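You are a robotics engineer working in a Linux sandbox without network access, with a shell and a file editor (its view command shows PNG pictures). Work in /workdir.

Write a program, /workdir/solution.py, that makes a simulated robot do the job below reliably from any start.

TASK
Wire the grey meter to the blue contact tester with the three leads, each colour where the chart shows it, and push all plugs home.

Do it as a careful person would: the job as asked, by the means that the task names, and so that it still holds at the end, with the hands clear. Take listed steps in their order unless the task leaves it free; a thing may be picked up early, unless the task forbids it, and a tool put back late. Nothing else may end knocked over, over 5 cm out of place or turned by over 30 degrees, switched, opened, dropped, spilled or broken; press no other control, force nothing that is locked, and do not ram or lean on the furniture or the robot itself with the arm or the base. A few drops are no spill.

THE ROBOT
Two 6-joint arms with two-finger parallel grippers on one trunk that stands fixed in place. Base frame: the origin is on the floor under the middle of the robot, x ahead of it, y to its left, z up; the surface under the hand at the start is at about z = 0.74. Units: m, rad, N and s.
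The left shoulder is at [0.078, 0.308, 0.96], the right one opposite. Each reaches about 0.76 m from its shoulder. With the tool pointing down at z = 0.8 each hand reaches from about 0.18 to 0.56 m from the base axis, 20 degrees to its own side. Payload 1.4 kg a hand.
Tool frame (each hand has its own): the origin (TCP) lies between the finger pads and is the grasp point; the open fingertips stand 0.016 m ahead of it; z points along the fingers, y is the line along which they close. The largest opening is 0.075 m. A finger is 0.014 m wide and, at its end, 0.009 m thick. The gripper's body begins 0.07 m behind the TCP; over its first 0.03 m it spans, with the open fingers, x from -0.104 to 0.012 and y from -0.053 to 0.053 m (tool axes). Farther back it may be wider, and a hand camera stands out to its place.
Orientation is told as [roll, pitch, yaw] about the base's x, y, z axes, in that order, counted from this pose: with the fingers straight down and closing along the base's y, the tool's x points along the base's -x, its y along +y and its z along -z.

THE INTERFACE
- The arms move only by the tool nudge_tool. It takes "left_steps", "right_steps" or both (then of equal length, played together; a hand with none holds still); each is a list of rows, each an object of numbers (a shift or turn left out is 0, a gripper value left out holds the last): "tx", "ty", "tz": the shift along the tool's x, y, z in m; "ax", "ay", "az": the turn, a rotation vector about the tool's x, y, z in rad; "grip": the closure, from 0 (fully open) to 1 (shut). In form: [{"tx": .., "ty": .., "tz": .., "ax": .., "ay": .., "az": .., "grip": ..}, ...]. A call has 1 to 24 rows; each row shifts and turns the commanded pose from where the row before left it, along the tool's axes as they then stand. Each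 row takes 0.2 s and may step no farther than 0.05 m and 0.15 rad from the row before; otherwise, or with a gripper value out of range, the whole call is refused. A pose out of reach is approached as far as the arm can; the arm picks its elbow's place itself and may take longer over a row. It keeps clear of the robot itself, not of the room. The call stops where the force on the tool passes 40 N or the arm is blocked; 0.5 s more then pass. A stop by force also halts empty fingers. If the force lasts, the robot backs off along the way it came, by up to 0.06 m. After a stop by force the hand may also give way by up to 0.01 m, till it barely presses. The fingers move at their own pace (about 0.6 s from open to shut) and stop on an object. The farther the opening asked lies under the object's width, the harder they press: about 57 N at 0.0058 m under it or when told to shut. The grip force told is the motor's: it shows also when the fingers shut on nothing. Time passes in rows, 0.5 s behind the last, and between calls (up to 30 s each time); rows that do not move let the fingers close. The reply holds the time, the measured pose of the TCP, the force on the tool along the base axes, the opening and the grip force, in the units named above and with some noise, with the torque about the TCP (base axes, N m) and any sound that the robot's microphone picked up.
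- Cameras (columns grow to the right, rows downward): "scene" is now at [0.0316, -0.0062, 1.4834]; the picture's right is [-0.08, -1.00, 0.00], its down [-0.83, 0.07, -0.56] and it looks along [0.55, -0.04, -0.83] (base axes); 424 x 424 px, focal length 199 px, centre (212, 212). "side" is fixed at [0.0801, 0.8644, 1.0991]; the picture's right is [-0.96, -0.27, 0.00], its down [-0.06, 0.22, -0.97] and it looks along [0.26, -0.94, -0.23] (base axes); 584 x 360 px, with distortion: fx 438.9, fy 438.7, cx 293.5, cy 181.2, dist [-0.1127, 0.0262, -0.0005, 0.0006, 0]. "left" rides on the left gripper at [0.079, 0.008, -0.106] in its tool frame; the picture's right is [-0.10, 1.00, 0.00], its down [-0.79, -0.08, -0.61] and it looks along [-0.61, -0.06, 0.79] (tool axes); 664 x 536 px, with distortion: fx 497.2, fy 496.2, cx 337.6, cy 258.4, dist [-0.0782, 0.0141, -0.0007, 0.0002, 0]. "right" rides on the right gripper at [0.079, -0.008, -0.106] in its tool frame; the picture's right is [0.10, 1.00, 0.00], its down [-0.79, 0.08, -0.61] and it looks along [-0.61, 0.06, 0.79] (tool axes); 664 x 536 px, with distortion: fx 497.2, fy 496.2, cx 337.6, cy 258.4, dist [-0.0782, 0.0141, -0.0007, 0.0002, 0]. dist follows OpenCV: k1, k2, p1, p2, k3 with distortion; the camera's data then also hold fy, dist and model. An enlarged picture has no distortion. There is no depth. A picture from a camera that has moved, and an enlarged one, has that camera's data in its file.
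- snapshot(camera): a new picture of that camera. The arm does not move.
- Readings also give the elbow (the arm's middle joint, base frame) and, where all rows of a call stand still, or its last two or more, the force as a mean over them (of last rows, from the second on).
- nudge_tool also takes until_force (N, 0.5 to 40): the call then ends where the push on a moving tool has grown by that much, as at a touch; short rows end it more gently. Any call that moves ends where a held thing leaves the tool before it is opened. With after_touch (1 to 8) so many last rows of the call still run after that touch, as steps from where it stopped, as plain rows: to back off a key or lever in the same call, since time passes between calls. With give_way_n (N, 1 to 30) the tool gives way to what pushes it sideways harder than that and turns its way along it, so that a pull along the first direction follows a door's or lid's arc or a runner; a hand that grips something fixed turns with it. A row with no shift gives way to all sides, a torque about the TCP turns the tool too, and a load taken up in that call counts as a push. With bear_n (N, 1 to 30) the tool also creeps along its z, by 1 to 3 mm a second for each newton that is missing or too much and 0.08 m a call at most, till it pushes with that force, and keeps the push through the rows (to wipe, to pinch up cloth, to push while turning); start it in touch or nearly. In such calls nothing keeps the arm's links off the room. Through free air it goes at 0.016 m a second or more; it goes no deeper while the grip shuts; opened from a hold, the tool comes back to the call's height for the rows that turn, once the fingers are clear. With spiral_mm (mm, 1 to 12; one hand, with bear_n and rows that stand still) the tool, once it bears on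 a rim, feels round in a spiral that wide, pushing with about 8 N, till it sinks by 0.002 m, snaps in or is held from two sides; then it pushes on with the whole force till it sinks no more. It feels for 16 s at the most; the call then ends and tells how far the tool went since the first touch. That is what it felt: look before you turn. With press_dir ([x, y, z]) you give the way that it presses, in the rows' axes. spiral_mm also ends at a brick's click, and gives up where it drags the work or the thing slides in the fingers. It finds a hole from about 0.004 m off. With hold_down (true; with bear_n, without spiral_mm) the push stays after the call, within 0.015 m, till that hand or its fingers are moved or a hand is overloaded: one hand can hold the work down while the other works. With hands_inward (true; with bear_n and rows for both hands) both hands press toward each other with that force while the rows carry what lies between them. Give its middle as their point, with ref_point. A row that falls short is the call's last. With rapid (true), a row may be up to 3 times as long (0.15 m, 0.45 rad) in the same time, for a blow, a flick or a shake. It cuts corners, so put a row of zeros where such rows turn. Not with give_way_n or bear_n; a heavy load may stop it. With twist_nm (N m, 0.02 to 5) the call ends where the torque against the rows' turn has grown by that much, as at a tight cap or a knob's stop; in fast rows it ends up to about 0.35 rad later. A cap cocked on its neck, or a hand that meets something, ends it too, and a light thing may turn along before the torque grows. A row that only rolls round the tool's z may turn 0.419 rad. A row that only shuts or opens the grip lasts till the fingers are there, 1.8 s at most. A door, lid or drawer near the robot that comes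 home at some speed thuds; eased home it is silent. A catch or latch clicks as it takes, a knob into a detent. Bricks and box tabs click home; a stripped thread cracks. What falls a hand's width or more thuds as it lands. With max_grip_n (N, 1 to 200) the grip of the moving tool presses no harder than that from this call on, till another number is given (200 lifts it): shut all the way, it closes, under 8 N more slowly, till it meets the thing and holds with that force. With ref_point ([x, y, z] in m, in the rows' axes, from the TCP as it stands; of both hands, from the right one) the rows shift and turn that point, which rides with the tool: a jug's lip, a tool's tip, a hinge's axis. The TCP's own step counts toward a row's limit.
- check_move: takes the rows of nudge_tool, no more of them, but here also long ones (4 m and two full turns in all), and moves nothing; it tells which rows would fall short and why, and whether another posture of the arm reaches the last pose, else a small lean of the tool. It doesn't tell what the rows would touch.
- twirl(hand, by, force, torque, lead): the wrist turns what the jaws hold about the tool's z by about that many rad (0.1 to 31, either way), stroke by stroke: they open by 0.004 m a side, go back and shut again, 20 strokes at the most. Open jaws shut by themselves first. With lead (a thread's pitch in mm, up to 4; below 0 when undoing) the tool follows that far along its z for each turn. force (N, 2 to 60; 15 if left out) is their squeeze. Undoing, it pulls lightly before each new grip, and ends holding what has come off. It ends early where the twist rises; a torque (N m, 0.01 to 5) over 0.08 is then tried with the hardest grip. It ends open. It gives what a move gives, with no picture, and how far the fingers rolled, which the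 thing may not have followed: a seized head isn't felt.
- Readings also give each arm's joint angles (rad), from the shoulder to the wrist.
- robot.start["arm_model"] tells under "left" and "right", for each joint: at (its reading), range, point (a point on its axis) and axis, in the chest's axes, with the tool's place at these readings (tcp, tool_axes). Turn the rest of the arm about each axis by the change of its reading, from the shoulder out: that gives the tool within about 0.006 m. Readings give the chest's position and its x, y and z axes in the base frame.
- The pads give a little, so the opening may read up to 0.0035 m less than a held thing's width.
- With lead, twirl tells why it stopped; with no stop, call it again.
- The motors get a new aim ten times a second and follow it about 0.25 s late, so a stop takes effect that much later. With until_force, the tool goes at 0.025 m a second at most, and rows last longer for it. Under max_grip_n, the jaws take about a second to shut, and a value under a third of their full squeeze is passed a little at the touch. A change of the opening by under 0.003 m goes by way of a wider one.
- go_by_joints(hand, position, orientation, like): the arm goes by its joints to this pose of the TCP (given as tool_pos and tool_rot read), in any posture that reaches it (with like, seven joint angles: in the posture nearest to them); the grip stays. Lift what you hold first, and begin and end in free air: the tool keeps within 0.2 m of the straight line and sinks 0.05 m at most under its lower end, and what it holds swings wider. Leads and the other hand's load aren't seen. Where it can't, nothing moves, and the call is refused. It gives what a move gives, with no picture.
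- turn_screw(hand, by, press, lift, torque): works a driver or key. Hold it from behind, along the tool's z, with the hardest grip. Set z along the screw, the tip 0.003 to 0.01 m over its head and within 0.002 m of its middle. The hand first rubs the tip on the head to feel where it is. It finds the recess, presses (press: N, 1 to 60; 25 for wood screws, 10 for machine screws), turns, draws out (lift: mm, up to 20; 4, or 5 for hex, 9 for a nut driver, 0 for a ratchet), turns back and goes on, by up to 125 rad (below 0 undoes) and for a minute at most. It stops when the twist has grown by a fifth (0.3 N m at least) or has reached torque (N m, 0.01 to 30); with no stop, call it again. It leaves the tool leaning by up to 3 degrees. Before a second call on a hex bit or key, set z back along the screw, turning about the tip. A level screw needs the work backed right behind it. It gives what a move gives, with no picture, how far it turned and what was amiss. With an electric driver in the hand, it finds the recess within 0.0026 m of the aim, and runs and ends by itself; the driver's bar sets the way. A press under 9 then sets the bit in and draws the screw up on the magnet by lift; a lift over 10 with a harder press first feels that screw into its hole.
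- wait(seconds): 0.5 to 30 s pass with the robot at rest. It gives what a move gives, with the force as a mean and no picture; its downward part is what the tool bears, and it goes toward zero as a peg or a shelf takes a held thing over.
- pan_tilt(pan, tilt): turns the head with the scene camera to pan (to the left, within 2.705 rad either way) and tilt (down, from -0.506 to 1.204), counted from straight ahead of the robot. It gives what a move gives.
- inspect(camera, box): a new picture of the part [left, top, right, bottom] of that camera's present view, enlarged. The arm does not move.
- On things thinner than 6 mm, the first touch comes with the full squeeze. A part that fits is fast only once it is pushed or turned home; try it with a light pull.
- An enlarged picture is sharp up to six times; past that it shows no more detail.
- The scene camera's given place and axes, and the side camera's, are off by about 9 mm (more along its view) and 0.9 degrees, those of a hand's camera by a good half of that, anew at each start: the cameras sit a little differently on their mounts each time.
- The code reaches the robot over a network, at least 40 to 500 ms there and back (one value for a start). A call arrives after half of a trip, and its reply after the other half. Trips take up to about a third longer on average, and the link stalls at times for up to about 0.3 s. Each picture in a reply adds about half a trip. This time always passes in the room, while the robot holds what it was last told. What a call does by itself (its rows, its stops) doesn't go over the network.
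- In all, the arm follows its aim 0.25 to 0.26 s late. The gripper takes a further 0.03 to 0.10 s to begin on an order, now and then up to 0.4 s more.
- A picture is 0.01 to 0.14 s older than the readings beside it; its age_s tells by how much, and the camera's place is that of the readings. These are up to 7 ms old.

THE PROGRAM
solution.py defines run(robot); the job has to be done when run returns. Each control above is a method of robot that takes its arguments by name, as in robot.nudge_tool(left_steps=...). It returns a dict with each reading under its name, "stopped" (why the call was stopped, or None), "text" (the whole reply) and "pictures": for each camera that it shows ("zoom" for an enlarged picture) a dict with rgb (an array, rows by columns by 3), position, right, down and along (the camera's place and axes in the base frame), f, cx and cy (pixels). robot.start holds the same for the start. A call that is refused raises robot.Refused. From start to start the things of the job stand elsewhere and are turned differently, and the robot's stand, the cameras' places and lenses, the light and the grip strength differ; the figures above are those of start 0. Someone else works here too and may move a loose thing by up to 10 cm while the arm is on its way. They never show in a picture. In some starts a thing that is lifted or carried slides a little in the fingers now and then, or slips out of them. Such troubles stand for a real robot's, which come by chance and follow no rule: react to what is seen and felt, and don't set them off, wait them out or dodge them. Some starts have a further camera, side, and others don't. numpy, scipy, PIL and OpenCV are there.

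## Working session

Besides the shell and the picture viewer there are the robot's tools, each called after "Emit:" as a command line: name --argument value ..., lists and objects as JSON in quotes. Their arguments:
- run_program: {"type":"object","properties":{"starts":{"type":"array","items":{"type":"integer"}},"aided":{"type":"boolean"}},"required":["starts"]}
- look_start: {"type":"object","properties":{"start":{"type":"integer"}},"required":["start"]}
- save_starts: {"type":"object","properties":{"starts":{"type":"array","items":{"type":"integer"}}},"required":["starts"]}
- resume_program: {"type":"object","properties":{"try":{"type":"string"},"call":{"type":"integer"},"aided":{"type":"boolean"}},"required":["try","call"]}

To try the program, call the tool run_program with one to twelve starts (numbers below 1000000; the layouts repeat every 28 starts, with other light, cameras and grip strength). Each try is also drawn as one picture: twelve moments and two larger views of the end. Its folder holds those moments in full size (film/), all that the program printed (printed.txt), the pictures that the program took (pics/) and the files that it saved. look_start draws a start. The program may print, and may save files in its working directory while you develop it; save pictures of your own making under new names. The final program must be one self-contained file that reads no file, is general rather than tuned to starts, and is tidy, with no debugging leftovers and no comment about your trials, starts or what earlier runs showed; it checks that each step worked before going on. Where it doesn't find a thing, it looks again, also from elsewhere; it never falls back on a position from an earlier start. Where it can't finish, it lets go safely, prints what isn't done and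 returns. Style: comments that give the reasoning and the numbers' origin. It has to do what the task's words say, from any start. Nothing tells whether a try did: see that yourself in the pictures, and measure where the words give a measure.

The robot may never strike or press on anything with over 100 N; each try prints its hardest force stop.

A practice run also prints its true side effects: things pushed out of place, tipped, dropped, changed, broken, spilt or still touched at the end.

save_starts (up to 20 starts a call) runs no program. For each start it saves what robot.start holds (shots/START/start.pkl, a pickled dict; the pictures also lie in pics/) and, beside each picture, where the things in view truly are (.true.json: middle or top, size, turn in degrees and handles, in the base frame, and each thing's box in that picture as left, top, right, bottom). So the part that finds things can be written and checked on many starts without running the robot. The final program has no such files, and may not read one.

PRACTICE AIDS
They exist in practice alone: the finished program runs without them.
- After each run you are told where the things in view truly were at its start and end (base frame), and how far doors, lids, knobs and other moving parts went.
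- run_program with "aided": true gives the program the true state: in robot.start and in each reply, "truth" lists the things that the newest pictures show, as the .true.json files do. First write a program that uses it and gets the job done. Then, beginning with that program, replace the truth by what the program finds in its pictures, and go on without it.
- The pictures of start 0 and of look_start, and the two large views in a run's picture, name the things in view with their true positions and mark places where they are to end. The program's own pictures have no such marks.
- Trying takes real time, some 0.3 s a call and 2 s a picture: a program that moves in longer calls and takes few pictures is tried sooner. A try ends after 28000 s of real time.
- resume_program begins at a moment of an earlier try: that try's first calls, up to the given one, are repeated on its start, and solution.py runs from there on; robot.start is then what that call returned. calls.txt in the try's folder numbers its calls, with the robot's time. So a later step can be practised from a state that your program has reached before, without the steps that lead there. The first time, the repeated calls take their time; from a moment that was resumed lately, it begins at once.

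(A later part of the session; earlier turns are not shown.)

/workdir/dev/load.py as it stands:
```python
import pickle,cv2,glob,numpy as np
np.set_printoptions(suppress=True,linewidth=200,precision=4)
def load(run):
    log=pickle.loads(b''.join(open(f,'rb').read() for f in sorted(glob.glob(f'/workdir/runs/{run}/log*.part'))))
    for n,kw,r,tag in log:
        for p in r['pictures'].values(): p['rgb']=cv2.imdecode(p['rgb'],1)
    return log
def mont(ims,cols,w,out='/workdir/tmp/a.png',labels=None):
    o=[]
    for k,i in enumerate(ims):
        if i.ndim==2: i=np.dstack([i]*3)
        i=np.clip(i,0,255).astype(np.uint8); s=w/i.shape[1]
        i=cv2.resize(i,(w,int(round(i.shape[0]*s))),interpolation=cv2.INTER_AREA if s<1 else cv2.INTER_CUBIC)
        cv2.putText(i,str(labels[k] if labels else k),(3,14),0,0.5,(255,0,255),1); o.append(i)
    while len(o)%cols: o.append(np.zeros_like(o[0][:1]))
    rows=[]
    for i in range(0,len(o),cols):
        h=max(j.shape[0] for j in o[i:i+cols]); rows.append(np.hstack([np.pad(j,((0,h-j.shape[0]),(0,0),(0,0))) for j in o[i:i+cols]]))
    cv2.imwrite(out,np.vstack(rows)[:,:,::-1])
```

```bash
cd /workdir && cat src/00_head.py src/50_arm.py
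```

```text
"""Wire the meter to the contact tester as the chart shows it.

The head reads the chart and finds the boxes and the plugs. Each hand then studies a box's face from close by,
which corrects its motors' readings: these are off by some millimetres and degrees, and a socket takes a pin from
only 1.5 mm off. The plugs go in one at a time. A hand takes a plug by its flats, measures in a picture how it sits
in the fingers and where the socket is, and pushes with a growing force until the plug is heard to snap home. A plug
that cannot be taken so is first laid somewhere else, or drawn into the open by its lead. Before each step and at
the end the head checks all sockets, so whatever went wrong or was moved is taken up again.

Lengths are in m and angles in rad, unless they are marked otherwise. Poses are 4 x 4 matrices in the base frame.
"""
# ---------------------------------------------------------------- the arms

WIDEST = 75 * MM
# The corner of a fingertip on the camera's side, in the tool frame, and how far its highest point in
# a picture lies outside the pad. With a leaning tool this corner is the hand's lowest point.
TIP, TIP_OUTSIDE = np.array([6.5, 0, 14.5]) * MM, 1.8 * MM
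# N m per rad, from the joints' give under a known push. The wrist is soft: 10 N turn it by 9 degrees.
STIFFNESS = np.array([350, 250, 350, 13, 13.5, 12])
# N: twice what a free lead and the joints' friction show, and half of what moves a box.
SNAG = 9


class Trouble(Exception):
    """A step did not work."""


class Caught(Trouble):
    """A lead is caught on the hand or on what it holds."""


class Slipped(Trouble):
    """The robot says that the held thing has left the fingers."""


class Chain:
    """An arm's joints, from robot.start["arm_model"]: one upright axis, three parallel ones that work in
    an upright plane, and two that meet in the wrist's centre in that plane."""

    JOINTS = [0, 1, 3, 4, 5, 6]       # the third of the seven readings belongs to no joint

    def __init__(self, start, side):
        model = start["arm_model"][side]
        chest = pose(np.array(start["chest axes"]).T, start["chest position"])
        self.at, self.limits, points, axes = (np.array(model[key])[self.JOINTS]
                                              for key in ("at", "range", "point", "axis"))
        self.points, self.axes = apply(chest, points), unit(axes @ chest[:3, :3].T)
        self.tool = chest @ pose(Rotation.from_matrix(np.array(model["tool_axes"]).T).as_matrix(),
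                                 model["tcp"])
        wrist = self.points[5] + self.axes[5] * (self.axes[5] @ (self.points[4] - self.points[5]))
        self.wrist = apply(inverse(self.tool), wrist)
        self.lengths = np.linalg.norm(np.diff([*self.points[1:4], wrist], axis=0), axis=1)
        # The two arms are mirror images: some of their axes point the other way.
        across = np.cross(UP, wrist - self.points[0])
        usual = [UP, across, across, across, np.cross(across, wrist - self.points[3]), self.tool[:3, 2]]
        self.signs, self.zero = np.sign((self.axes * usual).sum(1)), 0.0
        self.zero = self.at - self.solve([self.tool])[0][0]

    def forward(self, angles):
        """The tool's pose, and a point and the direction of each axis."""
        frame, points, axes = np.eye(4), [], []
        for point, axis, angle in zip(self.points, self.axes, angles - self.at):
            points.append(apply(frame, point))
            axes.append(frame[:3, :3] @ axis)
            rotation = turn(axis * angle)
            frame = frame @ pose(rotation, point - rotation @ point)
        return frame @ self.tool, np.array(points), np.array(axes)

    def solve(self, tools):
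        """For each pose: the joint angles, the least room (rad) to a joint's end, which is below 0 out of
        reach, and points along the arm from the elbow to the wrist."""
        def dot(a, b):
            return (a * b).sum(-1)
        tools, (upper, fore, last) = np.asarray(tools), self.lengths
        wrist = tools[:, :3, :3] @ self.wrist + tools[:, :3, 3]
        out = unit((wrist - self.points[0]) * [1, 1, 0])
        side = np.cross(UP, out)
        lateral = dot(tools[:, :3, 2], side)
        down = unit(tools[:, :3, 2] - lateral[:, None] * side)
        ahead, offset = np.cross(down, side), self.points[1] - self.points[0]
        shoulder, knuckle = self.points[0] + out * np.hypot(*offset[:2]) + UP * offset[2], wrist - last * down
        span = np.linalg.norm(knuckle - shoulder, axis=1)
        bend = np.arccos(np.clip((span ** 2 - upper ** 2 - fore ** 2) / (2 * upper * fore), -1, 1))
        rise = np.arctan2((knuckle - shoulder)[:, 2], dot(knuckle - shoulder, out)) \
            + np.arctan2(fore * np.sin(bend), upper + fore * np.cos(bend))
        angles = self.zero + self.signs * np.c_[
            np.arctan2(out[:, 1], out[:, 0]), -rise, bend, rise - bend - np.arctan2(dot(down, out), -down[:, 2]),
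            -np.arcsin(np.clip(lateral, -1, 1)),
            np.arctan2(dot(ahead, tools[:, :3, 1]), -dot(ahead, tools[:, :3, 0]))]
        angles = (angles + np.pi) % (2 * np.pi) - np.pi
        room = np.minimum(angles - self.limits[:, 0], self.limits[:, 1] - angles).min(1)
        elbow = shoulder + upper * (out * np.cos(rise)[:, None] + UP * np.sin(rise)[:, None])
        links = np.stack([*np.linspace(elbow, knuckle, 5), wrist], 1)
        # Near full stretch the elbow's angle says little: count 2 mm of spare length as 0.01 rad.
        return angles, np.minimum(room, (upper + fore - span) / 0.2), links


class Hand:
    """One arm. Poses that go in and out are true ones, as far as pictures have corrected the motors'
    readings (tilt, offset) and the camera's place on the gripper (mount)."""

    def __init__(self, robot, side):
        self.robot, self.side = robot, side
        self.chain = Chain(robot.start, side)
        self.tilt, self.offset = np.eye(3), np.zeros(3)
        self.levels = {}              # tilt and offset as they were before each box, by its name
        self.snapped = False          # whether a plug was heard to snap home since this was last cleared
        self.note(robot.start)
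        self.aim = self.read
        self.mount = inverse(self.read) @ View(robot.start["pictures"][side]).frame
        self.mounts, self.mount_known = [], False
        self.shut = False
        self.held = None              # the pose of a held plug in the tool frame
        self.taken = None             # the same, as it was when the fingers shut

    def note(self, reply):
        rotation = Rotation.from_euler("xyz", reply[self.side + "_tool_rot"]).as_matrix()
        self.read = pose(rotation @ leaning(0), reply[self.side + "_tool_pos"])
        self.opening = reply[self.side + "_opening"]
        self.force = np.array(reply[self.side + "_ft_force"])
        self.snapped |= "snap" in str(reply.get("heard"))

    @property
    def pose(self):
        return self.as_true(self.read)

    def as_true(self, read):
        true = np.array(read)
        true[..., :3, :3] = self.tilt @ true[..., :3, :3]
        true[..., :3, 3] -= self.offset
        return true

    def as_read(self, true):
        read = np.array(true)
        read[..., :3, :3] = self.tilt.T @ read[..., :3, :3]
        read[..., :3, 3] += self.offset
        return read

    def level_on(self, name, seen, face):
        """Correct the readings by a box's face, which this hand has seen at one frame and which is at the other."""
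        fix, tool = face[:3, :3] @ seen[:3, :3].T, self.pose[:3, 3]
        self.offset = self.offset + tool + fix @ (seen[:3, 3] - tool) - face[:3, 3]
        self.tilt = fix @ self.tilt
        self.levels[name] = self.tilt, self.offset

    def recall(self, name):
        """The joints' play shifts the readings by up to 15 mm and 4 degrees from one box to the other."""
        self.tilt, self.offset = self.levels.get(name) or next(iter(self.levels.values()))

    def anchor(self, view, error):
        """Correct the readings and this picture, in which a known thing seems to lie off by the error."""
        self.offset = self.offset + error
        view.frame = shift(*-error) @ view.frame

    def send(self, rows, limit=None):
        guard = {} if limit is None else {"until_force": limit}
        for first in range(0, len(rows), 24):
            try:
                reply = self.robot.nudge_tool(**{self.side + "_steps": rows[first:first + 24]}, **guard)
            except self.robot.Refused as refusal:
                self.aim = self.read
                raise Trouble(f"the {self.side} arm refused a move ({refusal})") from refusal
            self.note(reply)
            if reply["stopped"] or "out of reach" in reply["text"]:
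                self.aim = self.read  # the robot now aims at where the tool stands
                trace("STOP", reply["stopped"], self.force)
                if "as was asked" in str(reply["stopped"]):
                    raise Caught(f"something holds the {self.side} hand")
                if "left the tool" in str(reply["stopped"]):
                    raise Slipped(f"the {self.side} hand has lost its hold")
                raise Trouble(f"the {self.side} arm was stopped ({reply['stopped'] or 'out of reach'})")

    def steer(self, aims, step, limit=None):
        """Lead the aim through these aims in straight legs, by rows of at most this step; with a limit (N),
        slowly and only until the push has grown by that much."""
        rows, start = [], self.aim
        for aim in aims:
            swing, way = turn_of(start[:3, :3].T @ aim[:3, :3]), aim[:3, 3] - start[:3, 3]
            count = int(max(np.linalg.norm(way) / step, np.linalg.norm(swing) / min(8 * step, 0.14))) + 1
            for i in range(count):
                along = (start[:3, :3] @ turn(swing * i / count)).T @ way
                rows.append(dict(zip(("tx", "ty", "tz", "ax", "ay", "az"),
                                     map(float, np.r_[along, swing] / count))))
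            start = aim
        self.send(rows, limit)
        self.aim = start

    def move(self, *poses, step=15 * MM, limit=None):
        aims, stops = self.as_read(poses), []
        while True:
            try:
                self.steer(aims, step, limit)
                break
            except Caught:
                # The joints' friction may pass the limit too, but not twice at the same place.
                if len(stops) > 2 or any(distance(stop, self.read) < 15 * MM for stop in stops):
                    raise
                stops.append(self.read)
                aims = aims[np.argmin([distance(aim, self.read) for aim in aims]):]
        # In free air the tool rests up to 10 mm off its aim. If more, either something holds the hand
        # or the robot has held the aim back.
        for last in (False, True):
            RES.append(eul(inverse(self.aim) @ self.read))
            if distance(self.aim, self.read) < (20 if last else 12) * MM:
                return
            trace("OFF", eul(inverse(self.aim) @ self.read), self.force)
            if np.linalg.norm(self.force) > 6:
                self.steer([self.read], step)
                raise Caught(f"something holds the {self.side} hand")
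            self.aim = self.read
            if last:
                raise Trouble(f"the {self.side} arm did not get where it was sent")
            self.steer(self.as_read(poses[-1:]), step, limit)

    def nudge(self, way):
        """Shift the aim along the base axes, keeping whatever lead it has on the tool."""
        self.steer([shift(*way) @ self.aim], 5 * MM)

    def settle(self, target, within, limit=None):
        """Joint friction leaves the tool some millimetres off its aim: work that off, unless it touches."""
        self.steer([shift(*(self.aim - self.read)[:3, 3]) @ self.as_read(target)], 10 * MM, limit)
        for _ in range(6):
            miss = target[:3, 3] - self.pose[:3, 3]
            if np.linalg.norm(miss) < within or np.linalg.norm(self.force) > 9:
                break
            self.nudge(0.7 * np.clip(miss, -4 * MM, 4 * MM))

    def lower(self, target, spare=0.5 * MM):
        """Feel for the table, which should lie this far under the hand at the target, and may lie 20 mm lower.
        Then rise by the spare; from something higher, such as a lead, just clear of it or to the target.
        Returns how much higher than expected the hand touched."""
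        touch = shift(z=-spare) @ target
        self.settle(shift(z=15 * MM) @ touch, 2 * MM)
        with contextlib.suppress(Caught):
            self.settle(shift(z=3.5 * MM) @ touch, 0.7 * MM, SNAG)
        free = min(self.force[2], 2)
        for _ in range(40):
            miss = touch[:3, 3] - self.pose[:3, 3]
            if miss[2] > 20 * MM or self.force[2] > free + 5:
                break
            self.nudge([*0.5 * miss[:2], -MM])
        high = self.pose[2, 3] - touch[2, 3]
        self.nudge(0.5 * MM * UP)
        if spare - max(high, 0) > MM:
            self.settle(shift(z=min(high, 0)) @ target, 0.7 * MM)
        return high

    def press(self, target, point, force, lead):
        """Aim so that the tool stands at the target while this point of it pushes with this force: each
        joint is sent ahead by as much as it gives under its share of the load."""
        aim = self.as_read(target)
        angles = self.chain.solve([aim])[0][0]
        tool, points, axes = self.chain.forward(angles)
        ahead = self.chain.forward(angles + np.cross(axes, point - points) @ force / STIFFNESS)[0]
        self.steer([shift(*lead) @ ahead @ inverse(tool) @ aim], 4 * MM)

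    def grip(self, opening):
        self.shut = opening < 2 * CABLE
        if self.shut or abs(opening - self.opening) > 3 * MM:         # a smaller change goes by a wider opening
            with contextlib.suppress(Trouble):                        # the opening tells what came of it
                self.send([{"grip": float(1 - opening / WIDEST)}])

    def look(self, at=None):
        """A picture of the hand's camera; enlarged to the points at, if these are given."""
        if at is None:
            reply = self.robot.snapshot(camera=self.side)
        else:
            box = View(self.robot.start["pictures"][self.side], self.pose @ self.mount).box_round(at)
            reply = self.robot.inspect(camera=self.side, box=box)
        picture = reply["pictures"][self.side if at is None else "zoom"]
        if self.side + "_tool_pos" in reply:
            self.note(reply)
        return View(picture, self.pose @ self.mount)

    def find_mount(self, view):
        """The camera sits up to a centimetre off its given place: the fingertips in its picture tell. A lead
        behind a tip may seem to lengthen it, so the place is known only once two pictures agree."""
        tips = self.tips_seen(view)
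        trace("mount", self.side, None if tips is None else (TIP - tips) * 1000)
        if tips is not None:
            self.mount = shift(*(TIP - tips)) @ self.mount
            self.mount_known = any(distance(self.mount, other) < 1.5 * MM for other in self.mounts)
            self.mounts.append(self.mount)

    def tips_seen(self, view):
        """Where the picture puts the middle between the fingertips, in the tool frame; None if they do
        not stand out. The fingers are dark wedges that point to the top of the picture."""
        light = view.rgb.max(2)
        smooth = np.log(cv2.blur(light, (3, 3)) + 5)
        y, x = np.mgrid[-14:15, -14:15]
        wedge, clear = (y > 2) & (np.abs(x) < 2 + y / 6), (np.hypot(x, y) > 5) & (y < np.abs(x) - 9)
        score = cv2.erode(smooth, clear.astype(np.uint8), borderType=cv2.BORDER_REPLICATE) \
            - cv2.dilate(smooth, wedge.astype(np.uint8), borderType=cv2.BORDER_REPLICATE)
        half, tips = self.opening / 2 + TIP_OUTSIDE, []
        for u, v in view.pixels(apply(self.pose, TIP + [[0, -half, 0], [0, half, 0]])).astype(int):
            found = peaks(score[v - 55:v + 56, u - 55:u + 56], 0.25, 1, 1)     # 55 px are 15 mm
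            if not found:
                return None
            u, v = u + found[0][1] - 55, v + found[0][0] - 55
            fine = cv2.resize(light[v - 10:v + 11, u - 8:u + 9], None, fx=4, fy=4,
                              interpolation=cv2.INTER_CUBIC)
            rows, columns = np.nonzero(fine < (np.median(fine[:16]) + np.percentile(fine, 5)) / 2)
            if len(rows) == 0:
                return None
            top = [columns[rows < rows.min() + 5].mean() + 0.5, rows.min()]
            tips.append(np.array(top) / 4 - 0.5 + [u - 8, v - 10])
        rays = view.rays(tips) @ self.pose[:3, :3]
        rays /= np.linalg.norm(rays[:, [0, 2]], axis=1, keepdims=True)
        left, right = self.mount[:3, 3] + rays * 2 * half / (rays[1, 1] - rays[0, 1])
        return (left + right) / 2 if np.abs(right - left)[[0, 2]].max() < 1.5 * MM else None
```

```bash
cd /workdir && sed -n 278,560p src/60_job.py
```

```text
    def plugging_strain(self, hand, job, grasp):
        return self.room.strain(hand, self.plugging_poses(job, grasp), OPENING, 1.5 * MM)

    def choose_roll(self, job):
        """The pin is round, so the hand may roll away from a box that stands close beside the socket. It should
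        have 8 mm to spare on either side."""
        best = (np.inf, 0.0)
        for roll in np.array([0, 12, -12, 24, -24]) * DEG:
            self.room.rolls[job] = roll
            for hand, (drawback, grasp) in itertools.product(self.able(), plugging_grasps(job.box)):
                cost = drawback + abs(roll) / (12 * DEG)
                if cost + 0.8 < best[0]:                              # the face alone makes a strain of 0.8
                    poses = [shift(*side * self.room.boxes[job.box][:3, 1]) @ frame
                             for frame in self.plugging_poses(job, grasp) for side in (-8 * MM, 8 * MM)]
                    lack = max(-self.room.margins(hand, poses, OPENING)[1].min(), 0)
                    best = min(best, (cost + self.plugging_strain(hand, job, grasp) + min(lack / (2 * MM), 4), roll))
        self.room.rolls[job] = best[1]

    def picking(self, kind, hand, thing, grasp, cost):
        """The best plan to take a lying thing into this grasp. Up to a skew of 40 degrees the fingers turn a
        plug to its flats; with more they may hold it by its corners, which still does to carry it."""
        best = NO_PLAN
        for degrees in sorted(range(-40, 41, 10) if kind == "plug" else range(-60, 61, 10), key=abs):
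            least, skew = cost + abs(degrees) / 12, degrees * DEG
            if least < best.cost:
                opening = OPENING + 16 * MM * abs(np.tan(skew))       # a skewed plug takes more room
                strain = self.room.strain(hand, above(thing @ skewed(grasp, skew), 0, 25, 50), opening)
                best = min(best, Plan(least + strain, kind, hand, thing, grasp, skew, opening), key=cost_of)
        return best

    def dragging(self, colour, piece, ground, hands, cost):
        """The best plan to take this piece of lead. A lead that crosses there covers a seventh of the patch.
        Fingers that lean far hold it only with a corner."""
        cost += 25 * ground.litter(piece, (-15, 15), (-11, 11), colour) \
            + sum(12 * ground.litter(piece, (-15, 15), sides) for sides in ((11, 22), (-22, -11)))
        return min((self.picking("drag", hand, piece, grasp, cost + grasp[0, 2] ** 2)
                    for hand in hands for grasp in carrying_grasps(0, CABLE - 0.3 * MM)), key=cost_of)

    def plan(self, job, plug, ground, hands, kinds):
        """The best way to get at a plug for this job; None if there is none. The fixed costs (5.5 and 8) stand
        for the further steps and risks of carrying and dragging. Other leads must not come between the fingers:
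        one that lies over the plug (for 4 mm of its length or more) is left before or behind them, and over
        one that runs beside it (for more than 12 mm) they shut 4.5 mm higher. Such grasps only do for carrying."""
        best, (over, beside) = NO_PLAN, ground.leads_at(plug, job.colour)
        for hand, (drawback, grasp) in itertools.product(hands if "plug" in kinds else [], plugging_grasps(job.box)):
            zone = under_fingers(grasp)
            cost = drawback + self.setback(plug, "plug") + 2 * over[zone].sum() + max(beside[zone].sum() - 12, 0) / 2
            if cost < best.cost:
                cost += self.plugging_strain(hand, job, grasp)
                best = min(best, self.picking("plug", hand, plug, grasp, cost), key=cost_of)
        depth = GRIP_DEPTH - 4.5 * MM * (beside[(ALONG > REAR - TAIL) & (ALONG < 5 * MM)].sum() > 4)
        for back, drawback in ((BODY / 2, 0), (3 * MM, 0.7), (BODY - 3 * MM, 0.7)) if "carry" in kinds else ():
            for hand, grasp in itertools.product(hands, carrying_grasps(back, depth)):
                # A hand that faces away from the boxes can lay the plug down in few places.
                away = (plug @ grasp @ AHEAD)[:3, 0] @ self.room.middle[:3, 0] < 0
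                cost = 5.5 + drawback + 1.5 * away + self.setback(plug, "carry") + over[under_fingers(grasp)].sum()
                if cost < best.cost:
                    best = min(best, self.picking("carry", hand, plug, grasp, cost), key=cost_of)
        for i, piece in enumerate(ground.lead(job.colour, plug) if "drag" in kinds else []):
            cost = 8 + self.setback(plug, "drag") + 0.1 * i
            if i >= 2 and cost < best.cost:
                best = min(best, self.dragging(job.colour, piece, ground, hands, cost), key=cost_of)
        return best if best.cost < np.inf else None

    def pushing(self, job, hands):
        """The best plan to push home a plug that stands in its socket: from so far back that the fingers stay
        5 mm clear of the face, by its tail if need be."""
        socket = self.room.socket(job)
        return min((Plan(drawback + self.plugging_strain(hand, job, grasp), "push", hand, socket, grasp, 0.0, OPENING)
                    for hand in hands for drawback, grasp in plugging_grasps(job.box, 5 * MM, -TAIL)), key=cost_of)

    def choose(self, plugs, kinds=("plug", "carry", "drag")):
        """(job, plug, plan) to go on with: a plug that is plain to see, easy to take and clear of other
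        leads, and of these one near the middle, where the leads of seated plugs will come to hang. Each
        end of a lead goes to the nearer box, so that no lead is looped."""
        options = []
        for score, colour, plug, ground in plugs:
            job = min((job for job in self.open_jobs() if job.colour == colour),
                      key=lambda job: distance(plug, self.room.boxes[job.box]))
            if min(self.plugging_strain(hand, job, grasp)
                   for hand in self.able() for _, grasp in plugging_grasps(job.box)) == np.inf:
                continue
            plan = self.plan(job, plug, ground, self.able(), kinds)
            if plan is not None:
                aside = abs((inverse(self.room.middle) @ plug)[1, 3])
                options.append((8 * max(0.75 - score, 0) + 0.1 * plan.cost + 4 * aside
                                + 2 * self.setback(plug, "absent", 10 * MM), job, plug, plan))
        return min(options, key=cost_of)[1:] if options else None

    def best_place(self, job, places):
        """Of these (cost, plug's frame, poses that the hand must take for it, hand), the last pose for the
        place from which the plug is best taken up again, or else comes nearest to its socket. None if the hand
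        reaches none."""
        best = (np.inf, None)
        for cost, spot, poses, hand in sorted(places, key=cost_of):
            if cost < best[0] and self.room.gaps(apply(spot, PLUG)).min() > 20 * MM:
                cost += self.room.strain(hand, poses, OPENING)
                if cost < best[0]:
                    plan = self.plan(job, spot, self.ground, self.able(), ("plug",))
                    cost += 12 + 20 * distance(spot, self.room.socket(job)) if plan is None else plan.cost
                    cost += 3 * (not self.room.in_sight(self.ground.eye, apply(spot, [REAR, 0, 0])))
                    best = min(best, (cost, poses[-1]), key=cost_of)
        return best[1]

    # ------------------------------------------------------------ picking and laying down

    def look_down(self, hand, point, heading):
        hand.recall(self.room.box_near(point))
        stations = self.room.lookouts(hand, point, heading)
        if not stations:
            raise Trouble(f"the {hand.side} hand cannot look there")
        self.room.travel(hand, stations[0])

    def see_plug(self, hand, colour, plug, reach, swing):
        """The pose of the lying plug that the hand's camera shows near this one, and the ground round it. The
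        readings may be 25 mm off here. Unless the plug is farther off, and so was moved, it corrects them: the
        room that the fingers have is known from the same picture as the plug."""
        view, middle = hand.look(around(plug, reach)), apply(plug, [-BODY / 2, 0, 0])
        # From one posture to the next the readings shift by up to 12 mm in height.
        grounds = [Ground(view, middle + up * MM * UP, reach + 70 * MM, self.room, [hand]) for up in (0, 9, -9)]
        seen = lying_plug(view, grounds, colour, plug, reach, swing)
        if seen is None:
            raise Trouble(f"the hand's camera does not show the {colour} plug")
        error = apply(seen, [-BODY / 2, 0, 0]) - middle
        error[:2] *= np.linalg.norm(error[:2]) < 28 * MM
        trace("anchor", error * 1000)
        hand.anchor(view, error)
        return shift(*-error) @ seen, Ground(view, middle, reach + 70 * MM, self.room, [hand])

    def search(self, everywhere):
        """Look with the hands for the plugs that the head misses: where the plate or a box hides the table from
        it, or else everywhere. Returns what to go on with, if anything."""
        room, wanted = self.room, self.missing()
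        points = grid(shift(z=FLAT) @ room.middle, 0, np.arange(-0.24, 0.13, 0.04), 1, np.arange(-0.5, 0.5, 0.04))
        points = points[room.on_table(points) & (room.gaps(points + 0.07 * UP) > 8 * MM)]
        points = sorted(points, key=lambda point: (not self.ground.hides(point), np.linalg.norm(point)))
        for point in points if everywhere else filter(self.ground.hides, points):
            hand = min(self.able(), key=lambda hand: np.linalg.norm(hand.chain.points[0] - point))
            bearing = bearing_of(point - hand.chain.points[0])
            if any(np.linalg.norm(point - other) < 70 * MM for other in self.searched) \
                    or not room.lookouts(hand, point, bearing):
                continue
            self.searched.append(point)
            try:
                self.park(but=hand)
                self.look_down(hand, point, bearing)
            except Trouble:           # the robot keeps its arms farther off its body than is reckoned here
                continue
            known = len(self.loose)
            self.note_plugs(Ground(hand.look(), point, 0.16, room, [hand]))
            trace("search", point, [(colour, round(score, 2), *eul(f)[[0, 1, 5]].round().tolist()) for score, colour, f, _ in self.loose[known:]])
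            choice = self.choose(plug for plug in self.loose[known:] if everywhere or plug.colour in wanted)
            if choice:
                self.searched.pop()
                return choice
        return None

    def pick(self, job, plug, plan):
        """Take up the plug, after two closer looks. Returns the plan that was carried out."""
        hand, spot = plan.hand, plug
        hand.grip(plan.opening)
        self.look_down(hand, apply(plug, [-BODY / 2, 0, 0]), heading_of(plug @ skewed(plan.grasp, plan.skew) @ AHEAD))
        try:
            plug, ground = self.see_plug(hand, job.colour, plug, 45 * MM, 180)
        except Trouble:
            self.setbacks += [(spot, "absent", 1), (spot, "plug", 5), (spot, "carry", 5)]
            raise
        for _ in range(2):
            plan = self.plan(job, plug, ground, [hand], ("plug", "carry"))
            if plan is None:
                break
            slide = way_out(ground.leads_at(plan.thing, job.colour)[0], plan.grasp)
            hand.grip(plan.opening)
            self.room.travel(hand, *above(plug @ skewed(plan.grasp, plan.skew), 30))
            plug, _ = self.see_plug(hand, job.colour, plug, 18 * MM, 20)
            trace("plan", plan.kind, plan.cost, plan.skew / DEG, eul(plan.grasp), "slide", slide * 1000, *[float(x[under_fingers(plan.grasp)].sum()) for x in ground.leads_at(plan.thing, job.colour)])
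            if self.room.strain(hand, [plug @ skewed(plan.grasp, plan.skew)], plan.opening, 0) < np.inf:
                self.take(job, plug, plan, slide)
                return plan
        self.setbacks += [(spot, "plug", 8), (spot, "carry", 8)]
        raise Trouble(f"the fingers have no room at the {job.colour} plug")

    def take(self, job, plug, plan, slide):
        """Shut the fingers on the plug, slide it this far along itself if there is room, and lift it."""
        hand, askew = plan.hand, skewed(plan.grasp, plan.skew)
        high = hand.lower(plug @ askew, 0.5 * MM + GRIP_DEPTH + tip_height(plan.grasp))
        if high > 8 * MM:
            raise Trouble(f"the fingers came down on something beside the {job.colour} plug")
        hand.grip(0)
        trace("grip", high * 1000, hand.opening * 1000, hand.force)
        by_flats = HOLDING[0] < hand.opening < HOLDING[1]
        if not (by_flats or (abs(plan.skew) > 45 * DEG and HOLDING[0] < hand.opening)):
            raise Trouble(f"the fingers did not get the {job.colour} plug")
        hand.held = hand.taken = inverse(plan.grasp if by_flats else askew)
        self.taken_at = hand.read
        for length in slide * np.array([1, 0.7, 0.4] if slide else []):
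            goal = shift(*length * plug[:3, 0] + 2 * MM * UP) @ hand.pose
            room, gap, _ = self.room.margins(hand, [goal], hand.opening, hand.held)
            if room[0] > 0.03 and gap[0] > 6 * MM:
                hand.move(goal, step=10 * MM, limit=SNAG)
                self.taken_at = shift(z=-2 * MM) @ hand.read
                break
        hand.move(*above(hand.pose, 45), limit=SNAG)
        if plan.kind == "plug":
            self.check_held(hand, job.colour)

    def check_held(self, hand, colour):
        """Measure how the plug sits in the fingers; it may have slid or slipped out."""
        view = hand.look(around(hand.pose @ hand.held, 8 * MM))
        if hand.opening < HOLDING[0]:
            raise Trouble(f"the {colour} plug slipped out of the fingers")
        plug, fit = held_plug(view, hand.pose @ hand.held)
        if covered(view, plug, colour) > 0.15:
            trace("covered", covered(view, plug, colour))
            raise Caught(f"another lead lies between the fingers with the {colour} plug")
        # The picture tells the distance from the camera only to 2.5 mm. Unless the plug has slid, it sits at
        # the pads as it was taken: to 2.5 mm lengthwise, and to 1 mm in height, since the table was felt.
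        pads = apply(inverse(hand.taken), [0, 0, 10 * MM]) * [1, 0, 0]
        slides = np.linspace(-6, 6, 49)[:, None] * MM * unit(apply(plug, [REAR, 0, 0]) - view.frame[:3, 3])
        off = (apply(inverse(hand.pose @ hand.taken), apply(plug, pads) + slides) - pads) / [2.5 * MM, 2.5 * MM, MM]
        costs = ((slides / (2.5 * MM)) ** 2).sum(1) + 4 * np.log1p((off ** 2).sum(1) / 4)
        hand.held = inverse(hand.pose) @ shift(*slides[costs.argmin()]) @ plug
        trace("held", eul(inverse(hand.held))[[0, 1, 2, 4]], "slide", (costs.argmin() - 24) / 4, fit, covered(view, plug, colour))

    def lay_down(self, hand, job):
        """Lay the held plug on a bare part of the table, from where it can be plugged in."""
        room, places = self.room, []
        lean = np.arctan2(hand.held[2, 0], abs(hand.held[0, 0]))
        for x, y, heading in cuboid((-0.05, -0.08, -0.11), np.arange(-0.3, 0.31, 0.03), range(-120, 121, 20)):
            spot = room.middle @ level([x, y, FLAT], heading * DEG)
            # A plug that has slid in the fingers must not make the hand lean more than the camera allows.
            target = spot @ pose(turn([0, max(lean - 45 * DEG, 0), 0])) @ inverse(hand.held)
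            lowest = min(tip_height(target), apply(target @ hand.held, BODY_CORNERS)[:, 2].min())
            cost = 20 * self.ground.litter(spot, (-50, 15), (-25, 25)) + abs(heading) / 60 \
                + 4 * distance(spot, hand.pose)
            places.append((cost, spot, above(shift(z=TABLE + 0.5 * MM - lowest) @ target, 35, 0), hand))
        target = self.best_place(job, places)
        if target is None:
            raise Trouble("there is no free place for the plug")
        self.set_down(hand, target)

    def set_down(self, hand, target):
        self.room.travel(hand, *above(target, 35))
        hand.lower(target)
        self.release(hand)

    def release(self, hand):
        hand.grip(max(hand.opening, HOLDING[1]) + 12 * MM)
        hand.held = None
        hand.move(*above(hand.pose, 35))

    def drag(self, job, plug, plan):
        """Draw a plug that the fingers cannot get at over the table by its lead, gently held."""
        hand, piece = plan.hand, plan.thing
        hand.grip(plan.opening)
        self.look_down(hand, piece[:3, 3], heading_of(piece @ skewed(plan.grasp, plan.skew) @ AHEAD))
        view, plan = hand.look(around(piece @ shift(BODY / 2), 45 * MM)), NO_PLAN
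        found = Ground(view, piece[:3, 3], 80 * MM, self.room, [hand]).lead_across(job.colour, piece, 28)
        if found is not None:
            hand.anchor(view, (found - piece)[:3, 3])
        ground = Ground(view, piece[:3, 3], 80 * MM, self.room, [hand])
        for along in (0, -15, 15, -30):
            found = ground.lead_across(job.colour, piece @ shift(along * MM), 18)
            if found is not None:
                plan = min(plan, self.dragging(job.colour, found, ground, [hand], abs(along) / 30), key=cost_of)
        if plan is NO_PLAN:
            raise Trouble(f"the hand finds no place to take the {job.colour} lead")
        piece, target, places = plan.thing, plan.thing @ skewed(plan.grasp, plan.skew), []
        per_metre = -15 if self.ground.hides(plug[:3, 3]) else 5      # a plug out of sight may lie far behind
        for length, bend in itertools.product(np.arange(0.04, 0.17, 0.02), np.arange(-75, 76, 15) * DEG):
            # The plug trails the hand, so it ends on the line from the hand to where it lies now.
            way = -length * turn(UP * bend) @ piece[:3, 0]
            end = piece[:3, 3] + way
            ahead = unit((plug[:3, 3] - end) * [1, 1, 0])
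            spot = level(end + ahead * distance(plug, piece) + UP * (FLAT - CABLE), bearing_of(ahead))
            if self.room.on_table(end) and self.room.gaps(np.linspace(plug[:3, 3], spot[:3, 3], 9)).min() > 0:
                cost = per_metre * length + abs(bend) + 10 * self.ground.litter(spot, (-40, -10), (-22, 22))
                poses = [shift(*way * share + UP * 10 * MM) @ target for share in (0.3, 0.6, 1)]
                places.append((cost, spot, poses, hand))
        goal = self.best_place(job, places)
        if goal is None:
            raise Trouble(f"there is no room to draw the {job.colour} lead")
```

```bash
cd /workdir && cat src/55_room.py; cat dev/ready.py; cat dev/wrap.py; cat tmp/t.py tmp/c.py
```

```text
# ---------------------------------------------------------------- the room

def skin(*spans):
    """Points about 12 mm apart on a cuboid whose spans are given in mm."""
    lines = [np.linspace(low, high, int((high - low) / 12) + 2) for low, high in spans]
    points = np.array(list(itertools.product(*lines)))
    return points[np.any((points == points.min(0)) | (points == points.max(0)), axis=1)] * MM


# The hand in the tool frame, from the robot's description, from pictures and from where it touches. A
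# finger widens in steps toward its root; its y counts from its pad.
FINGER_STEPS = [((-7, 7), (0, 9), (8.3, 14.5)), ((-34.5, 7), (0, 15), (-12.8, 8.3)),
                ((-57.4, 9), (0, 24), (-35, -12.8)), ((-94, 12), (0, 28), (-70, -35))]
LEDGE = np.array([[x, 0, -12.8] for x in range(-55, -35, 2)]) * MM      # passes close over the tester's edge
FINGER = np.vstack([skin(*spans) for spans in FINGER_STEPS] + [LEDGE])
PALM = np.vstack([skin((-104, 12), (-53, 53), (-100, -70)), skin((-77, -11), (-33, 33), (-200, -100)),
                  skin((-11, 70), (-15, 15), (-135, -105)), skin((70, 102), (-25, 25), (-131, -99))])
ARM_RADII = np.array([60, 50, 45, 45, 45, 45]) * MM       # elbow, along the forearm, wrist
PLUG = cuboid((REAR - TAIL, PIN), (-FLAT, FLAT), (-FLAT, FLAT))


def hand_points(opening):
    finger = FINGER + [0, opening / 2, 0]
    return np.vstack([finger, finger * [1, -1, 1], PALM])


def arm_screens(hand):
    """The corners of the parts of an arm that may hide the table: the upper arm and each step of the fingers."""
    elbow, ball = hand.chain.solve([hand.read])[2][0, 0], cuboid(*[(-50 * MM, 50 * MM)] * 3)
    fingers = [(cuboid(*spans) * MM + [0, hand.opening / 2, 0]) * [1, side, 1]
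               for spans in FINGER_STEPS for side in (1, -1)]
    return [np.vstack([ball + hand.chain.points[0] + 0.08 * UP, ball + elbow]), *apply(hand.pose, fingers)]


def outside(points, frame, spans):
    """How far points lie outside a cuboid (at least); below 0 inside it."""
    local, (low, high) = apply(inverse(frame), points), np.transpose(spans)
    x, y, z = np.moveaxis(np.maximum(low - local, local - high), -1, 0)
    return np.maximum(np.maximum(x, y), z)


class Room:
    """What stands where, as far as it is known, and how the arms can move in it."""

    def __init__(self, hands):
        foot = ((-0.05, 0.05), (-0.05, 0.05), (0.85, 1.0))    # what each arm stands on
        self.stand = [(np.eye(4), PLATE)] + [(shift(*hand.chain.points[0][:2]), foot) for hand in hands]
        self.boxes, self.faces = {}, {}
        self.middle = None            # on the table between the boxes' fronts, x toward the chart
        self.wall = None
        self.front = None             # the table's front edge, along the middle's x
        self.seated = set()           # the jobs that are done
        self.rolls = {}               # for each job: by how much its plug goes in rolled about its pin

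    def socket(self, job):
        return self.boxes[job.box] @ pose(turn([self.rolls.get(job, 0), 0, 0]), [0, SOCKET_Y[job.socket], 0])

    def box_near(self, point):
        return min(self.boxes, key=lambda name: np.linalg.norm(self.boxes[name][:3, 3] - point))

    def on_table(self, points):
        """The table ends just behind the boxes."""
        depth, width = apply(inverse(self.middle), points)[..., 0], apply(inverse(self.wall), points)[..., 1]
        return (depth > self.front + 8 * MM) & (depth < 0.16) & (width > 3 * MM) & (width < TABLE_WIDTH + 10 * MM)

    def screens(self, hands):
        """The corners of things that hide the table behind them."""
        return [corners for hand in hands for corners in arm_screens(hand)] \
            + [box_corners(name, frame, 3 * MM) for name, frame in self.boxes.items()] \
            + [apply(self.socket(job), PLUG * 1.4) for job in self.seated] \
            + [apply(frame, cuboid(*(np.array(spans) + [-10 * MM, 10 * MM]))) for frame, spans in self.stand]

    def obstacles(self):
        """(frame, spans) of everything that the arms have to keep off, except the table."""
        wide, high = (-2, 2), (-1, 2)
        found = self.stand + [(self.wall, (wide, (-1, 0), high)), (self.middle, ((0.18, 1), wide, high))]
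        found += [(frame, box_spans(name)) for name, frame in self.boxes.items()]
        found += [(self.socket(job), ((REAR - TAIL, 0), (-FLAT, FLAT), (-FLAT, FLAT))) for job in self.seated]
        return found

    def gaps(self, points):
        return np.min([outside(points, *obstacle) for obstacle in self.obstacles()], axis=0)

    def in_sight(self, eye, point):
        return self.gaps(np.linspace(point, eye, 60)[:-6]).min() > 5 * MM

    def margins(self, hand, poses, opening, held=None):
        """For each pose: the room in the joints (rad), the gap (m) between arm and obstacles, and the
        arm's height over the table."""
        def placed(frames):
            return points @ frames[:, :3, :3].transpose(0, 2, 1) + frames[:, None, :3, 3]
        poses, points = np.asarray(poses), hand_points(opening)
        if held is not None:
            points = np.vstack([points, apply(held, PLUG)])
        _, room, links = hand.chain.solve(hand.as_read(poses))
        # The robot keeps off its plate by its own readings, so the hand must be clear as read too.
        gap = np.min([self.gaps(placed(poses)).min(1), (self.gaps(links) - ARM_RADII).min(1),
                      outside(placed(hand.as_read(poses)), np.eye(4), PLATE).min(1) + 2 * MM], axis=0)
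        return room, gap, placed(poses)[..., 2].min(1) - TABLE

    def strain(self, hand, poses, opening, least=5 * MM):
        """0 where the arm can take all these poses with ease, up to 2 where it just can, else infinite."""
        if hand.chain.solve(hand.as_read(poses))[1].min() < 0.03:
            return np.inf
        room, gap, _ = (margin.min() for margin in self.margins(hand, poses, opening))
        return np.inf if gap < least else max(1 - room / 0.2, 0) + max(1 - gap / (25 * MM), 0)

    def easiest(self, hand, stations, least):
        """The stations that the hand can take, the easiest first; among equals the earlier."""
        strains = [self.strain(hand, [station], hand.opening, least) + 0.02 * i for i, station in enumerate(stations)]
        return [stations[i] for i in np.argsort(strains) if strains[i] < np.inf]

    def lookouts(self, hand, point, heading):
        """Poses in which the hand's camera shows this point of the table in the middle of the half of its
        picture that the fingers leave free. That is 66 degrees down when the fingers hang straight."""
        stations = []
        for swing, height, lean in itertools.product(np.array([0, 25, -25, 50, -50, 90, -90, 140, -140]) * DEG,
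                                                     (0.075, 0.135), np.array([20, 0, 35]) * DEG):
            eye = leaning(lean) @ hand.mount[:3, 3]
            back = (height + eye[2]) / np.tan(66 * DEG - lean) + eye[0]
            station = level(point, heading + swing) @ pose(leaning(lean), [-back, 0, height])
            if self.in_sight((station @ hand.mount)[:3, 3], point):
                stations.append(station)
        return self.easiest(hand, stations, 12 * MM)

    def way(self, hand, goal):
        """Legs of poses from the hand to the goal: straight up, across by the joints and straight down,
        at the lowest height that keeps 30 mm off everything, or as far off as the two ends are."""
        def over(end):                # drawn in by 50 mm where the arm would be at full stretch
            top = shift(z=max(height - end[2, 3], 0)) @ end
            stretched = height > end[2, 3] and hand.chain.solve(hand.as_read([top]))[1][0] < 0.01
            return shift(*stretched * 50 * MM * unit((hand.chain.points[0] - top[:3, 3]) * [1, 1, 0])) @ top
        best = (-np.inf, None)
        for height in TABLE + np.array([0, 0.07, 0.11, 0.15, 0.2, 0.26, 0.33]):
            tops = [over(hand.pose), over(goal)]
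            angles = hand.chain.solve(hand.as_read(tops))[0]
            count = int(max(distance(*tops) / 0.03, np.ptp(angles, axis=0).max() / 0.1)) + 2
            across = hand.as_true([hand.chain.forward(step)[0] for step in np.linspace(*angles, count)])
            poses = [*np.linspace(hand.pose, tops[0], 6), *across, *np.linspace(tops[1], goal, 6)]
            room, gap, heights = self.margins(hand, poses, hand.opening, hand.held)
            spare = min(gap.min() - min(gap[0], gap[-1], 30 * MM), heights[6:-6].min() - 30 * MM)
            if room.min() > min(room[0], 0) - 0.001 and spare > best[0]:
                best = spare, [[tops[0]], across[1:], [goal]], gap.min() - min(gap[0], gap[-1], 3 * MM)
                if spare > -MM:
                    break
        if best[1] is None or best[2] < -MM:
            raise Trouble(f"no free way for the {hand.side} arm")
        return best[1]

    def travel(self, hand, goal):
        """Each leg is a call of its own, because the arm cuts corners within a call."""
        for leg, step in zip(self.way(hand, goal), (25 * MM, 45 * MM, 20 * MM)):
            if len(leg) > 1 or distance(leg[0], hand.pose) > 8 * MM:
                hand.move(*leg, step=step, limit=None if hand.held is None else SNAG)



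def _work(self):
    self.park()
    ok=self.find_boxes()
    print(ok,self.jobs==[Job('red','meter',0),Job('red','tester',1),Job('yellow','meter',1),Job('yellow','tester',3),Job('black','meter',3),Job('black','tester',0)],eul(inverse(self.room.middle)@self.room.wall)[1],self.room.front)
Wiring.work=_work


# ---- development wrapper
import pickle,time,traceback
_R=[None]; _T=[]; RES=[]
def eul(T): return np.r_[(T[:3,3]*1000).round(1),Rotation.from_matrix(T[:3,:3]).as_euler('xyz',degrees=True).round(1)]
def trace(*a):
    s=' '.join(f'{x:.2f}' if isinstance(x,float) else str(x) for x in a)
    _T.append(f'[{len(_R[0].log)-1}] '+s)
_look=Hand.look
def _look2(self,at=None):
    import sys
    _R[0].tag=sys._getframe(1).f_code.co_name
    v=_look(self,at); _R[0].log[-1][2]['state']=dict(frame=v.frame,pose=self.pose,held=self.held,opening=self.opening,tilt=self.tilt,offset=self.offset,side=self.side,boxes=dict(_R[1].room.boxes),job=_R[2]); _R[0].tag=''; return v
Hand.look=_look2
_pick=Wiring.pick
def _pick2(self,job,plug,plan):
    _R[2]=tuple(job); return _pick(self,job,plug,plan)
Wiring.pick=_pick2
_print=print
def print(*a): trace('PRINT',*a); _print(*[f'{x:.4f}' if isinstance(x,float) else x for x in a]) if 'has snapped' not in str(a[0]) else None
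def run(robot):
    np.set_printoptions(suppress=True,linewidth=200,precision=1)
    robot=Logged(robot); W=Wiring(robot); _R[:]=[robot,W,None]; t=time.process_time()
    try: W.work()
    except Exception: _print(traceback.format_exc()[-700:])
    finally:
        _print('seated',len(W.room.seated),'cpu %.0f'%(time.process_time()-t)); robot.dump(); open('trace.txt','w').write('\n'.join(_T)+'\n')
        pickle.dump(dict(front=W.room.front,boxes=W.room.boxes,wall=W.room.wall,middle=W.room.middle,head=W.head_error,res=RES,faces={k:f.__dict__ for k,f in W.room.faces.items()}),open('room.pkl','wb'))
import sys,re
run=sys.argv[1]; a=int(sys.argv[2]) if len(sys.argv)>2 else 0; b=int(sys.argv[3]) if len(sys.argv)>3 else 10**6
skip=sys.argv[4].split(',') if len(sys.argv)>4 else ['seated','face','relax','held']
P=[]
def flush():
    if P: print(f'[{P[0][0]}] pushes {len(P)}: from {P[0][2]} to {P[-1][2]} F {P[-1][1]} {P[-1][3]}'); P.clear()
for l in open(f'/workdir/runs/{run}/trace.txt'):
    l=re.sub(r'np\.float\d+\(([^)]*)\)',r'\1',l.rstrip()); l=re.sub(r' +',' ',l).replace('[ ','[').replace("'","").replace('.0,',',').replace('.0)',')')
    m=re.match(r'\[(\d+)\] (\w+)',l)
    if not m or not a<=int(m[1])<=b: continue
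    if m[2]=='push' and 'allpush' not in skip:
        q=re.match(r'\[(\d+)\] push (\S+) (\[.*?\]) (.*)',l); P.append(q.groups()); continue
    flush()
    if m[2] not in skip: print(l[:250])
flush()
exec(open('/workdir/dev/lib.py').read())
log=pickle.loads(b''.join(open(f,'rb').read() for f in sorted(__import__('glob').glob(f'/workdir/runs/{sys.argv[1]}/log*.part'))))
for rng in sys.argv[2:]:
  a,b=map(int,rng.split('-'))
  for i in range(a,b+1):
    n,k,r,t=log[i]
    if n!='nudge_tool': print(i,n,t); continue
    s=[x for x in k if x.endswith('steps')][0][:-6]; rows=k[s+'_steps']
    print(i,s[0],len(rows),'grip %.1f'%((1-rows[0]['grip'])*75) if 'grip' in rows[0] else 'lim' if 'until_force' in k else '',(np.array(r[s+'_tool_pos'])*1000).round(1),'F',r[s+'_ft_force'],'op %.1f'%(r[s+'_opening']*1000),r[s+'_gripper_force'],(r['stopped'] or '')[:70],r.get('heard') or '')
```

```bash
cd /workdir && cat dev/lib.py; ls runs/023_start132 runs/023_start132/film; python3 tmp/t.py 023_start132 400 | tail -50; python3 tmp/c.py 023_start132 450-462
```

```text
import sys,json,time,pickle,glob; sys.path.insert(0,'/workdir/dev')
from load import *
for f in sorted(glob.glob('/workdir/src/[1-9]*.py')): exec(compile(open(f).read(),f,'exec'))
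def start(s): return pickle.load(open(f'/workdir/shots/{s}/start.pkl','rb'))
def things(s):
    th={}
    for c in ['scene','side','left','right']:
        for x in json.load(open(f'/workdir/shots/{s}/pics/000_{c}.true.json'))['things']:
            if 'lead' not in x['name']: th[(x['name'],tuple(np.round(x['centre'],2)))]=x
    return [x for k,x in sorted(th.items())]
def eul(T): return np.r_[(T[:3,3]*1000).round(1),Rotation.from_matrix(T[:3,:3]).as_euler('xyz',degrees=True).round(1)]
def line3(im,v,a,b,col=(0,255,0),k=1):
    p=(v.pixels(np.linspace(a,b,12))+.5)*k-.5
    cv2.polylines(im,[np.round(p*8).astype(np.int32)],False,col,1,cv2.LINE_AA,3)
class Replay:
    """feeds logged picture replies from index i on"""
    def __init__(s,log,i): s.log=log; s.i=i; s.start=log[0][2]
    def __getattr__(s,name):
        def f(**kw):
            n,k,r,t=s.log[s.i]; s.i+=1; assert n==name,(n,name); return r
        return f
def mosaic(log,i):
    """the head mosaic that begins with the snapshot at index i"""
    view=View(log[i][2]['pictures']['scene'])
    view.rgb=cv2.resize(view.rgb,None,fx=4,fy=4)
    view.size,view.focal,view.centre=view.size*4,view.focal*4,view.centre*4+1.5
    i+=1
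    while i<len(log) and log[i][0]=='inspect' and log[i][1]['camera']=='scene':
        tile=View(log[i][2]['pictures']['zoom']); scale=view.focal/tile.focal
        cv2.warpAffine(tile.rgb,np.c_[np.diag(scale),view.centre-scale*tile.centre],tuple(map(int,view.size)),view.rgb,borderMode=cv2.BORDER_TRANSPARENT); i+=1
    return view
def surveys(log): return [i for i,(n,k,r,t) in enumerate(log) if n=='snapshot' and k['camera']=='scene' and i+1<len(log) and log[i+1][0]=='inspect']
def room_of(run,log):
    d=pickle.load(open(f'/workdir/runs/{run}/room.pkl','rb'))
    rb=Replay(log,0); hands=[Hand(rb,s) for s in('left','right')]; room=Room(hands)
    room.boxes,room.wall,room.middle,room.front=d['boxes'],d['wall'],d['middle'],d.get('front',-0.28)
    for k,v in d['faces'].items(): room.faces[k]=Face.__new__(Face); room.faces[k].__dict__=v
    return room,hands,d['head']
np.set_printoptions(suppress=True,linewidth=200,precision=2)
def trace(*a): print(*a)
RES=[]
JOBS=[Job('red','meter',0),Job('red','tester',1),Job('yellow','meter',1),Job('yellow','tester',3),Job('black','meter',3),Job('black','tester',0)]
def wiring_at(run,call,log=None):
    """the program's state at a survey that ended at this call, as far as the log tells"""
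    import re
    log=log or load(run); room,hands,head=room_of(run,log)
    W=Wiring(Replay(log,0)); W.room=room; W.hands=[h for h in hands if h.side in [g.side for g in W.hands]]; W.jobs=list(JOBS); W.head_error=head
    for k in range(call+1):
        st=log[k][2].get('state')
        if 'left_opening' in log[k][2]:
            for h in hands: h.note(log[k][2])
        if st:
            h=hands[st['side']=='right']; h.tilt,h.offset=st["tilt"],st["offset"]; h.levels={"meter":(h.tilt,h.offset)}; h.mount=inverse(st['pose'])@st['frame']
            if len(st['boxes'])==2: room.boxes=dict(st['boxes'])
    for l in open(f'/workdir/runs/{run}/trace.txt'):
        m=re.match(r"\[(\d+)\] PRINT The (\w+) plug has snapped into the (\w+)'s socket (\d)",l)
        if m and int(m[1])<=call: room.seated.add(Job(m[2],m[3],int(m[4])-1))
    i=max(s for s in surveys(log) if s<=call); v=mosaic(log,i); v.frame=shift(*-head)@v.frame
    W.ground=Ground(v,(room.middle@shift(-0.05))[:3,3],0.5,room,W.hands); W.note_plugs(W.ground)
    return W,log
runs/023_start132:
calls.txt
film
film.png
log00.part
log01.part
pics
printed.txt
room.pkl
solution.py
trace.txt

runs/023_start132/film:
00_0s.png
01_23s.png
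02_66s.png
03_117s.png
04_188s.png
05_272s.png
06_372s.png
07_503s.png
08_643s.png
09_755s.png
10_888s.png
11_953s.png
[400] loose [(red, 0.92, 237, -567, -20)]
[400] JOB (red, tester, 1) right [236.8 -567.1 746.7 0. 0. -20. ] carry 7.79
[403] see red [235.9 -562.3 749.8 1.4 -0.2 -23. ] 0.78
[403] anchor [-0.6 5.5 3.1]
[407] see red [234.1 -570.9 741.7 -0.3 1.4 -23.6] 0.75
[407] anchor [-2.4 -3. -5. ]
[407] plan carry 8.62 20.00 [-36.3 0. 9.6 180. 45. 180. ] slide -23.20 0.00 0.00
[420] grip 0.43 11.60 [0.7 1.7 1.8]
[444] loose [(red, 0.95, 412, -297, 0)]
[444] JOB (red, tester, 1) right [411.7 -297.1 746.7 0. 0. 0. ] plug 0.89
[447] see red [420.6 -296.2 741.8 -6.9 -2.1 5.8] 0.88
[447] anchor [9. -0.6 -4.9]
[449] see red [410.5 -298.4 748.4 0.3 -1.2 4.7] 0.73
[449] anchor [-1.2 -2.5 1.7]
[449] plan plug 0.89 0.00 [-34.5 0. 10.1 180. 40. 180. ] slide 0.00 0.00 0.00
[460] STOP stopped in row 1 (right hand): the force on the tool passed its limit at 40 N (the readings are from after the stop); the commanded pose is now the measured one [0.7 -1.5 2.1]
[460] grip 0.38 11.70 [0.7 -1.5 2.1]
[467] line 0.00 0.00
[469] line 0.00 0.00
[476] line 0.00 0.00
[479] pushes 5: from [-12.6 0.9 2.9] to [-6.6 -0.9 -1.6] F 3.50 [-2.3 0.5 -0.6]
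[484] seek [-7.2 0.1 -2.4] [0, 0, 0, -2, 0, 2, 0]
[485] pushes 9: from [-5. -0.2 -1.4] to [4.3 -1.1 -0.8] F 11.00 [-10.9 -0.1 -1. ]
[496] stays [0.6 0.3 -1.7 0.1 -4.5 0.8]
[506] regrip 11.80 [-36.8 0. 10.1 180. 40. 180. ] 0.57 0.80
[507] pushes 7: from [-1.4 -0. 0.2] to [4.2 0.3 1.2] F 9.50 [-8.6 -1.1 -3.5] snap
[515] PRINT The red plug has snapped into the testers socket 2.
[522] loose []
450 r 2  [ 382.7 -302.3  774. ] F [0.3, -0.5, 1.2] op 22.0 0.0  
451 r 2 lim [ 383.5 -302.7  762. ] F [-0.6, 0.0, 2.4] op 22.0 0.0  
452 r 1  [ 383.5 -302.7  762. ] F [-0.5, -0.2, 0.6] op 22.0 0.0  
453 r 1  [ 383.5 -304.8  762.3] F [-0.6, 0.7, 1.0] op 22.0 0.0  
454 r 1  [ 383.8 -303.5  762.3] F [-1.1, -0.3, 0.4] op 22.0 0.0  
455 r 1  [ 383.3 -303.4  761.3] F [1.3, -0.8, 0.5] op 22.0 0.1  
456 r 1  [ 383.5 -303.9  760.4] F [-0.2, 0.0, 0.9] op 22.0 0.0  
457 r 1  [ 383.6 -303.9  760.4] F [-0.7, 0.1, 1.2] op 22.0 0.0  
458 r 1  [ 384.  -303.1  758.8] F [-4.6, -0.7, 10.5] op 21.9 0.0  
459 r 1  [ 383.8 -303.7  759. ] F [-8.4, -0.5, 12.3] op 21.9 0.0  
460 r 1 grip 0.0 [ 384.9 -305.   759.4] F [0.7, -1.5, 2.1] op 11.7 58.5 stopped in row 1 (right hand): the force on the tool passed its limit  
461 r 4 lim [ 384.9 -305.1  803.4] F [0.3, -0.5, -1.8] op 13.1 6.9  
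462 inspect check_held
```

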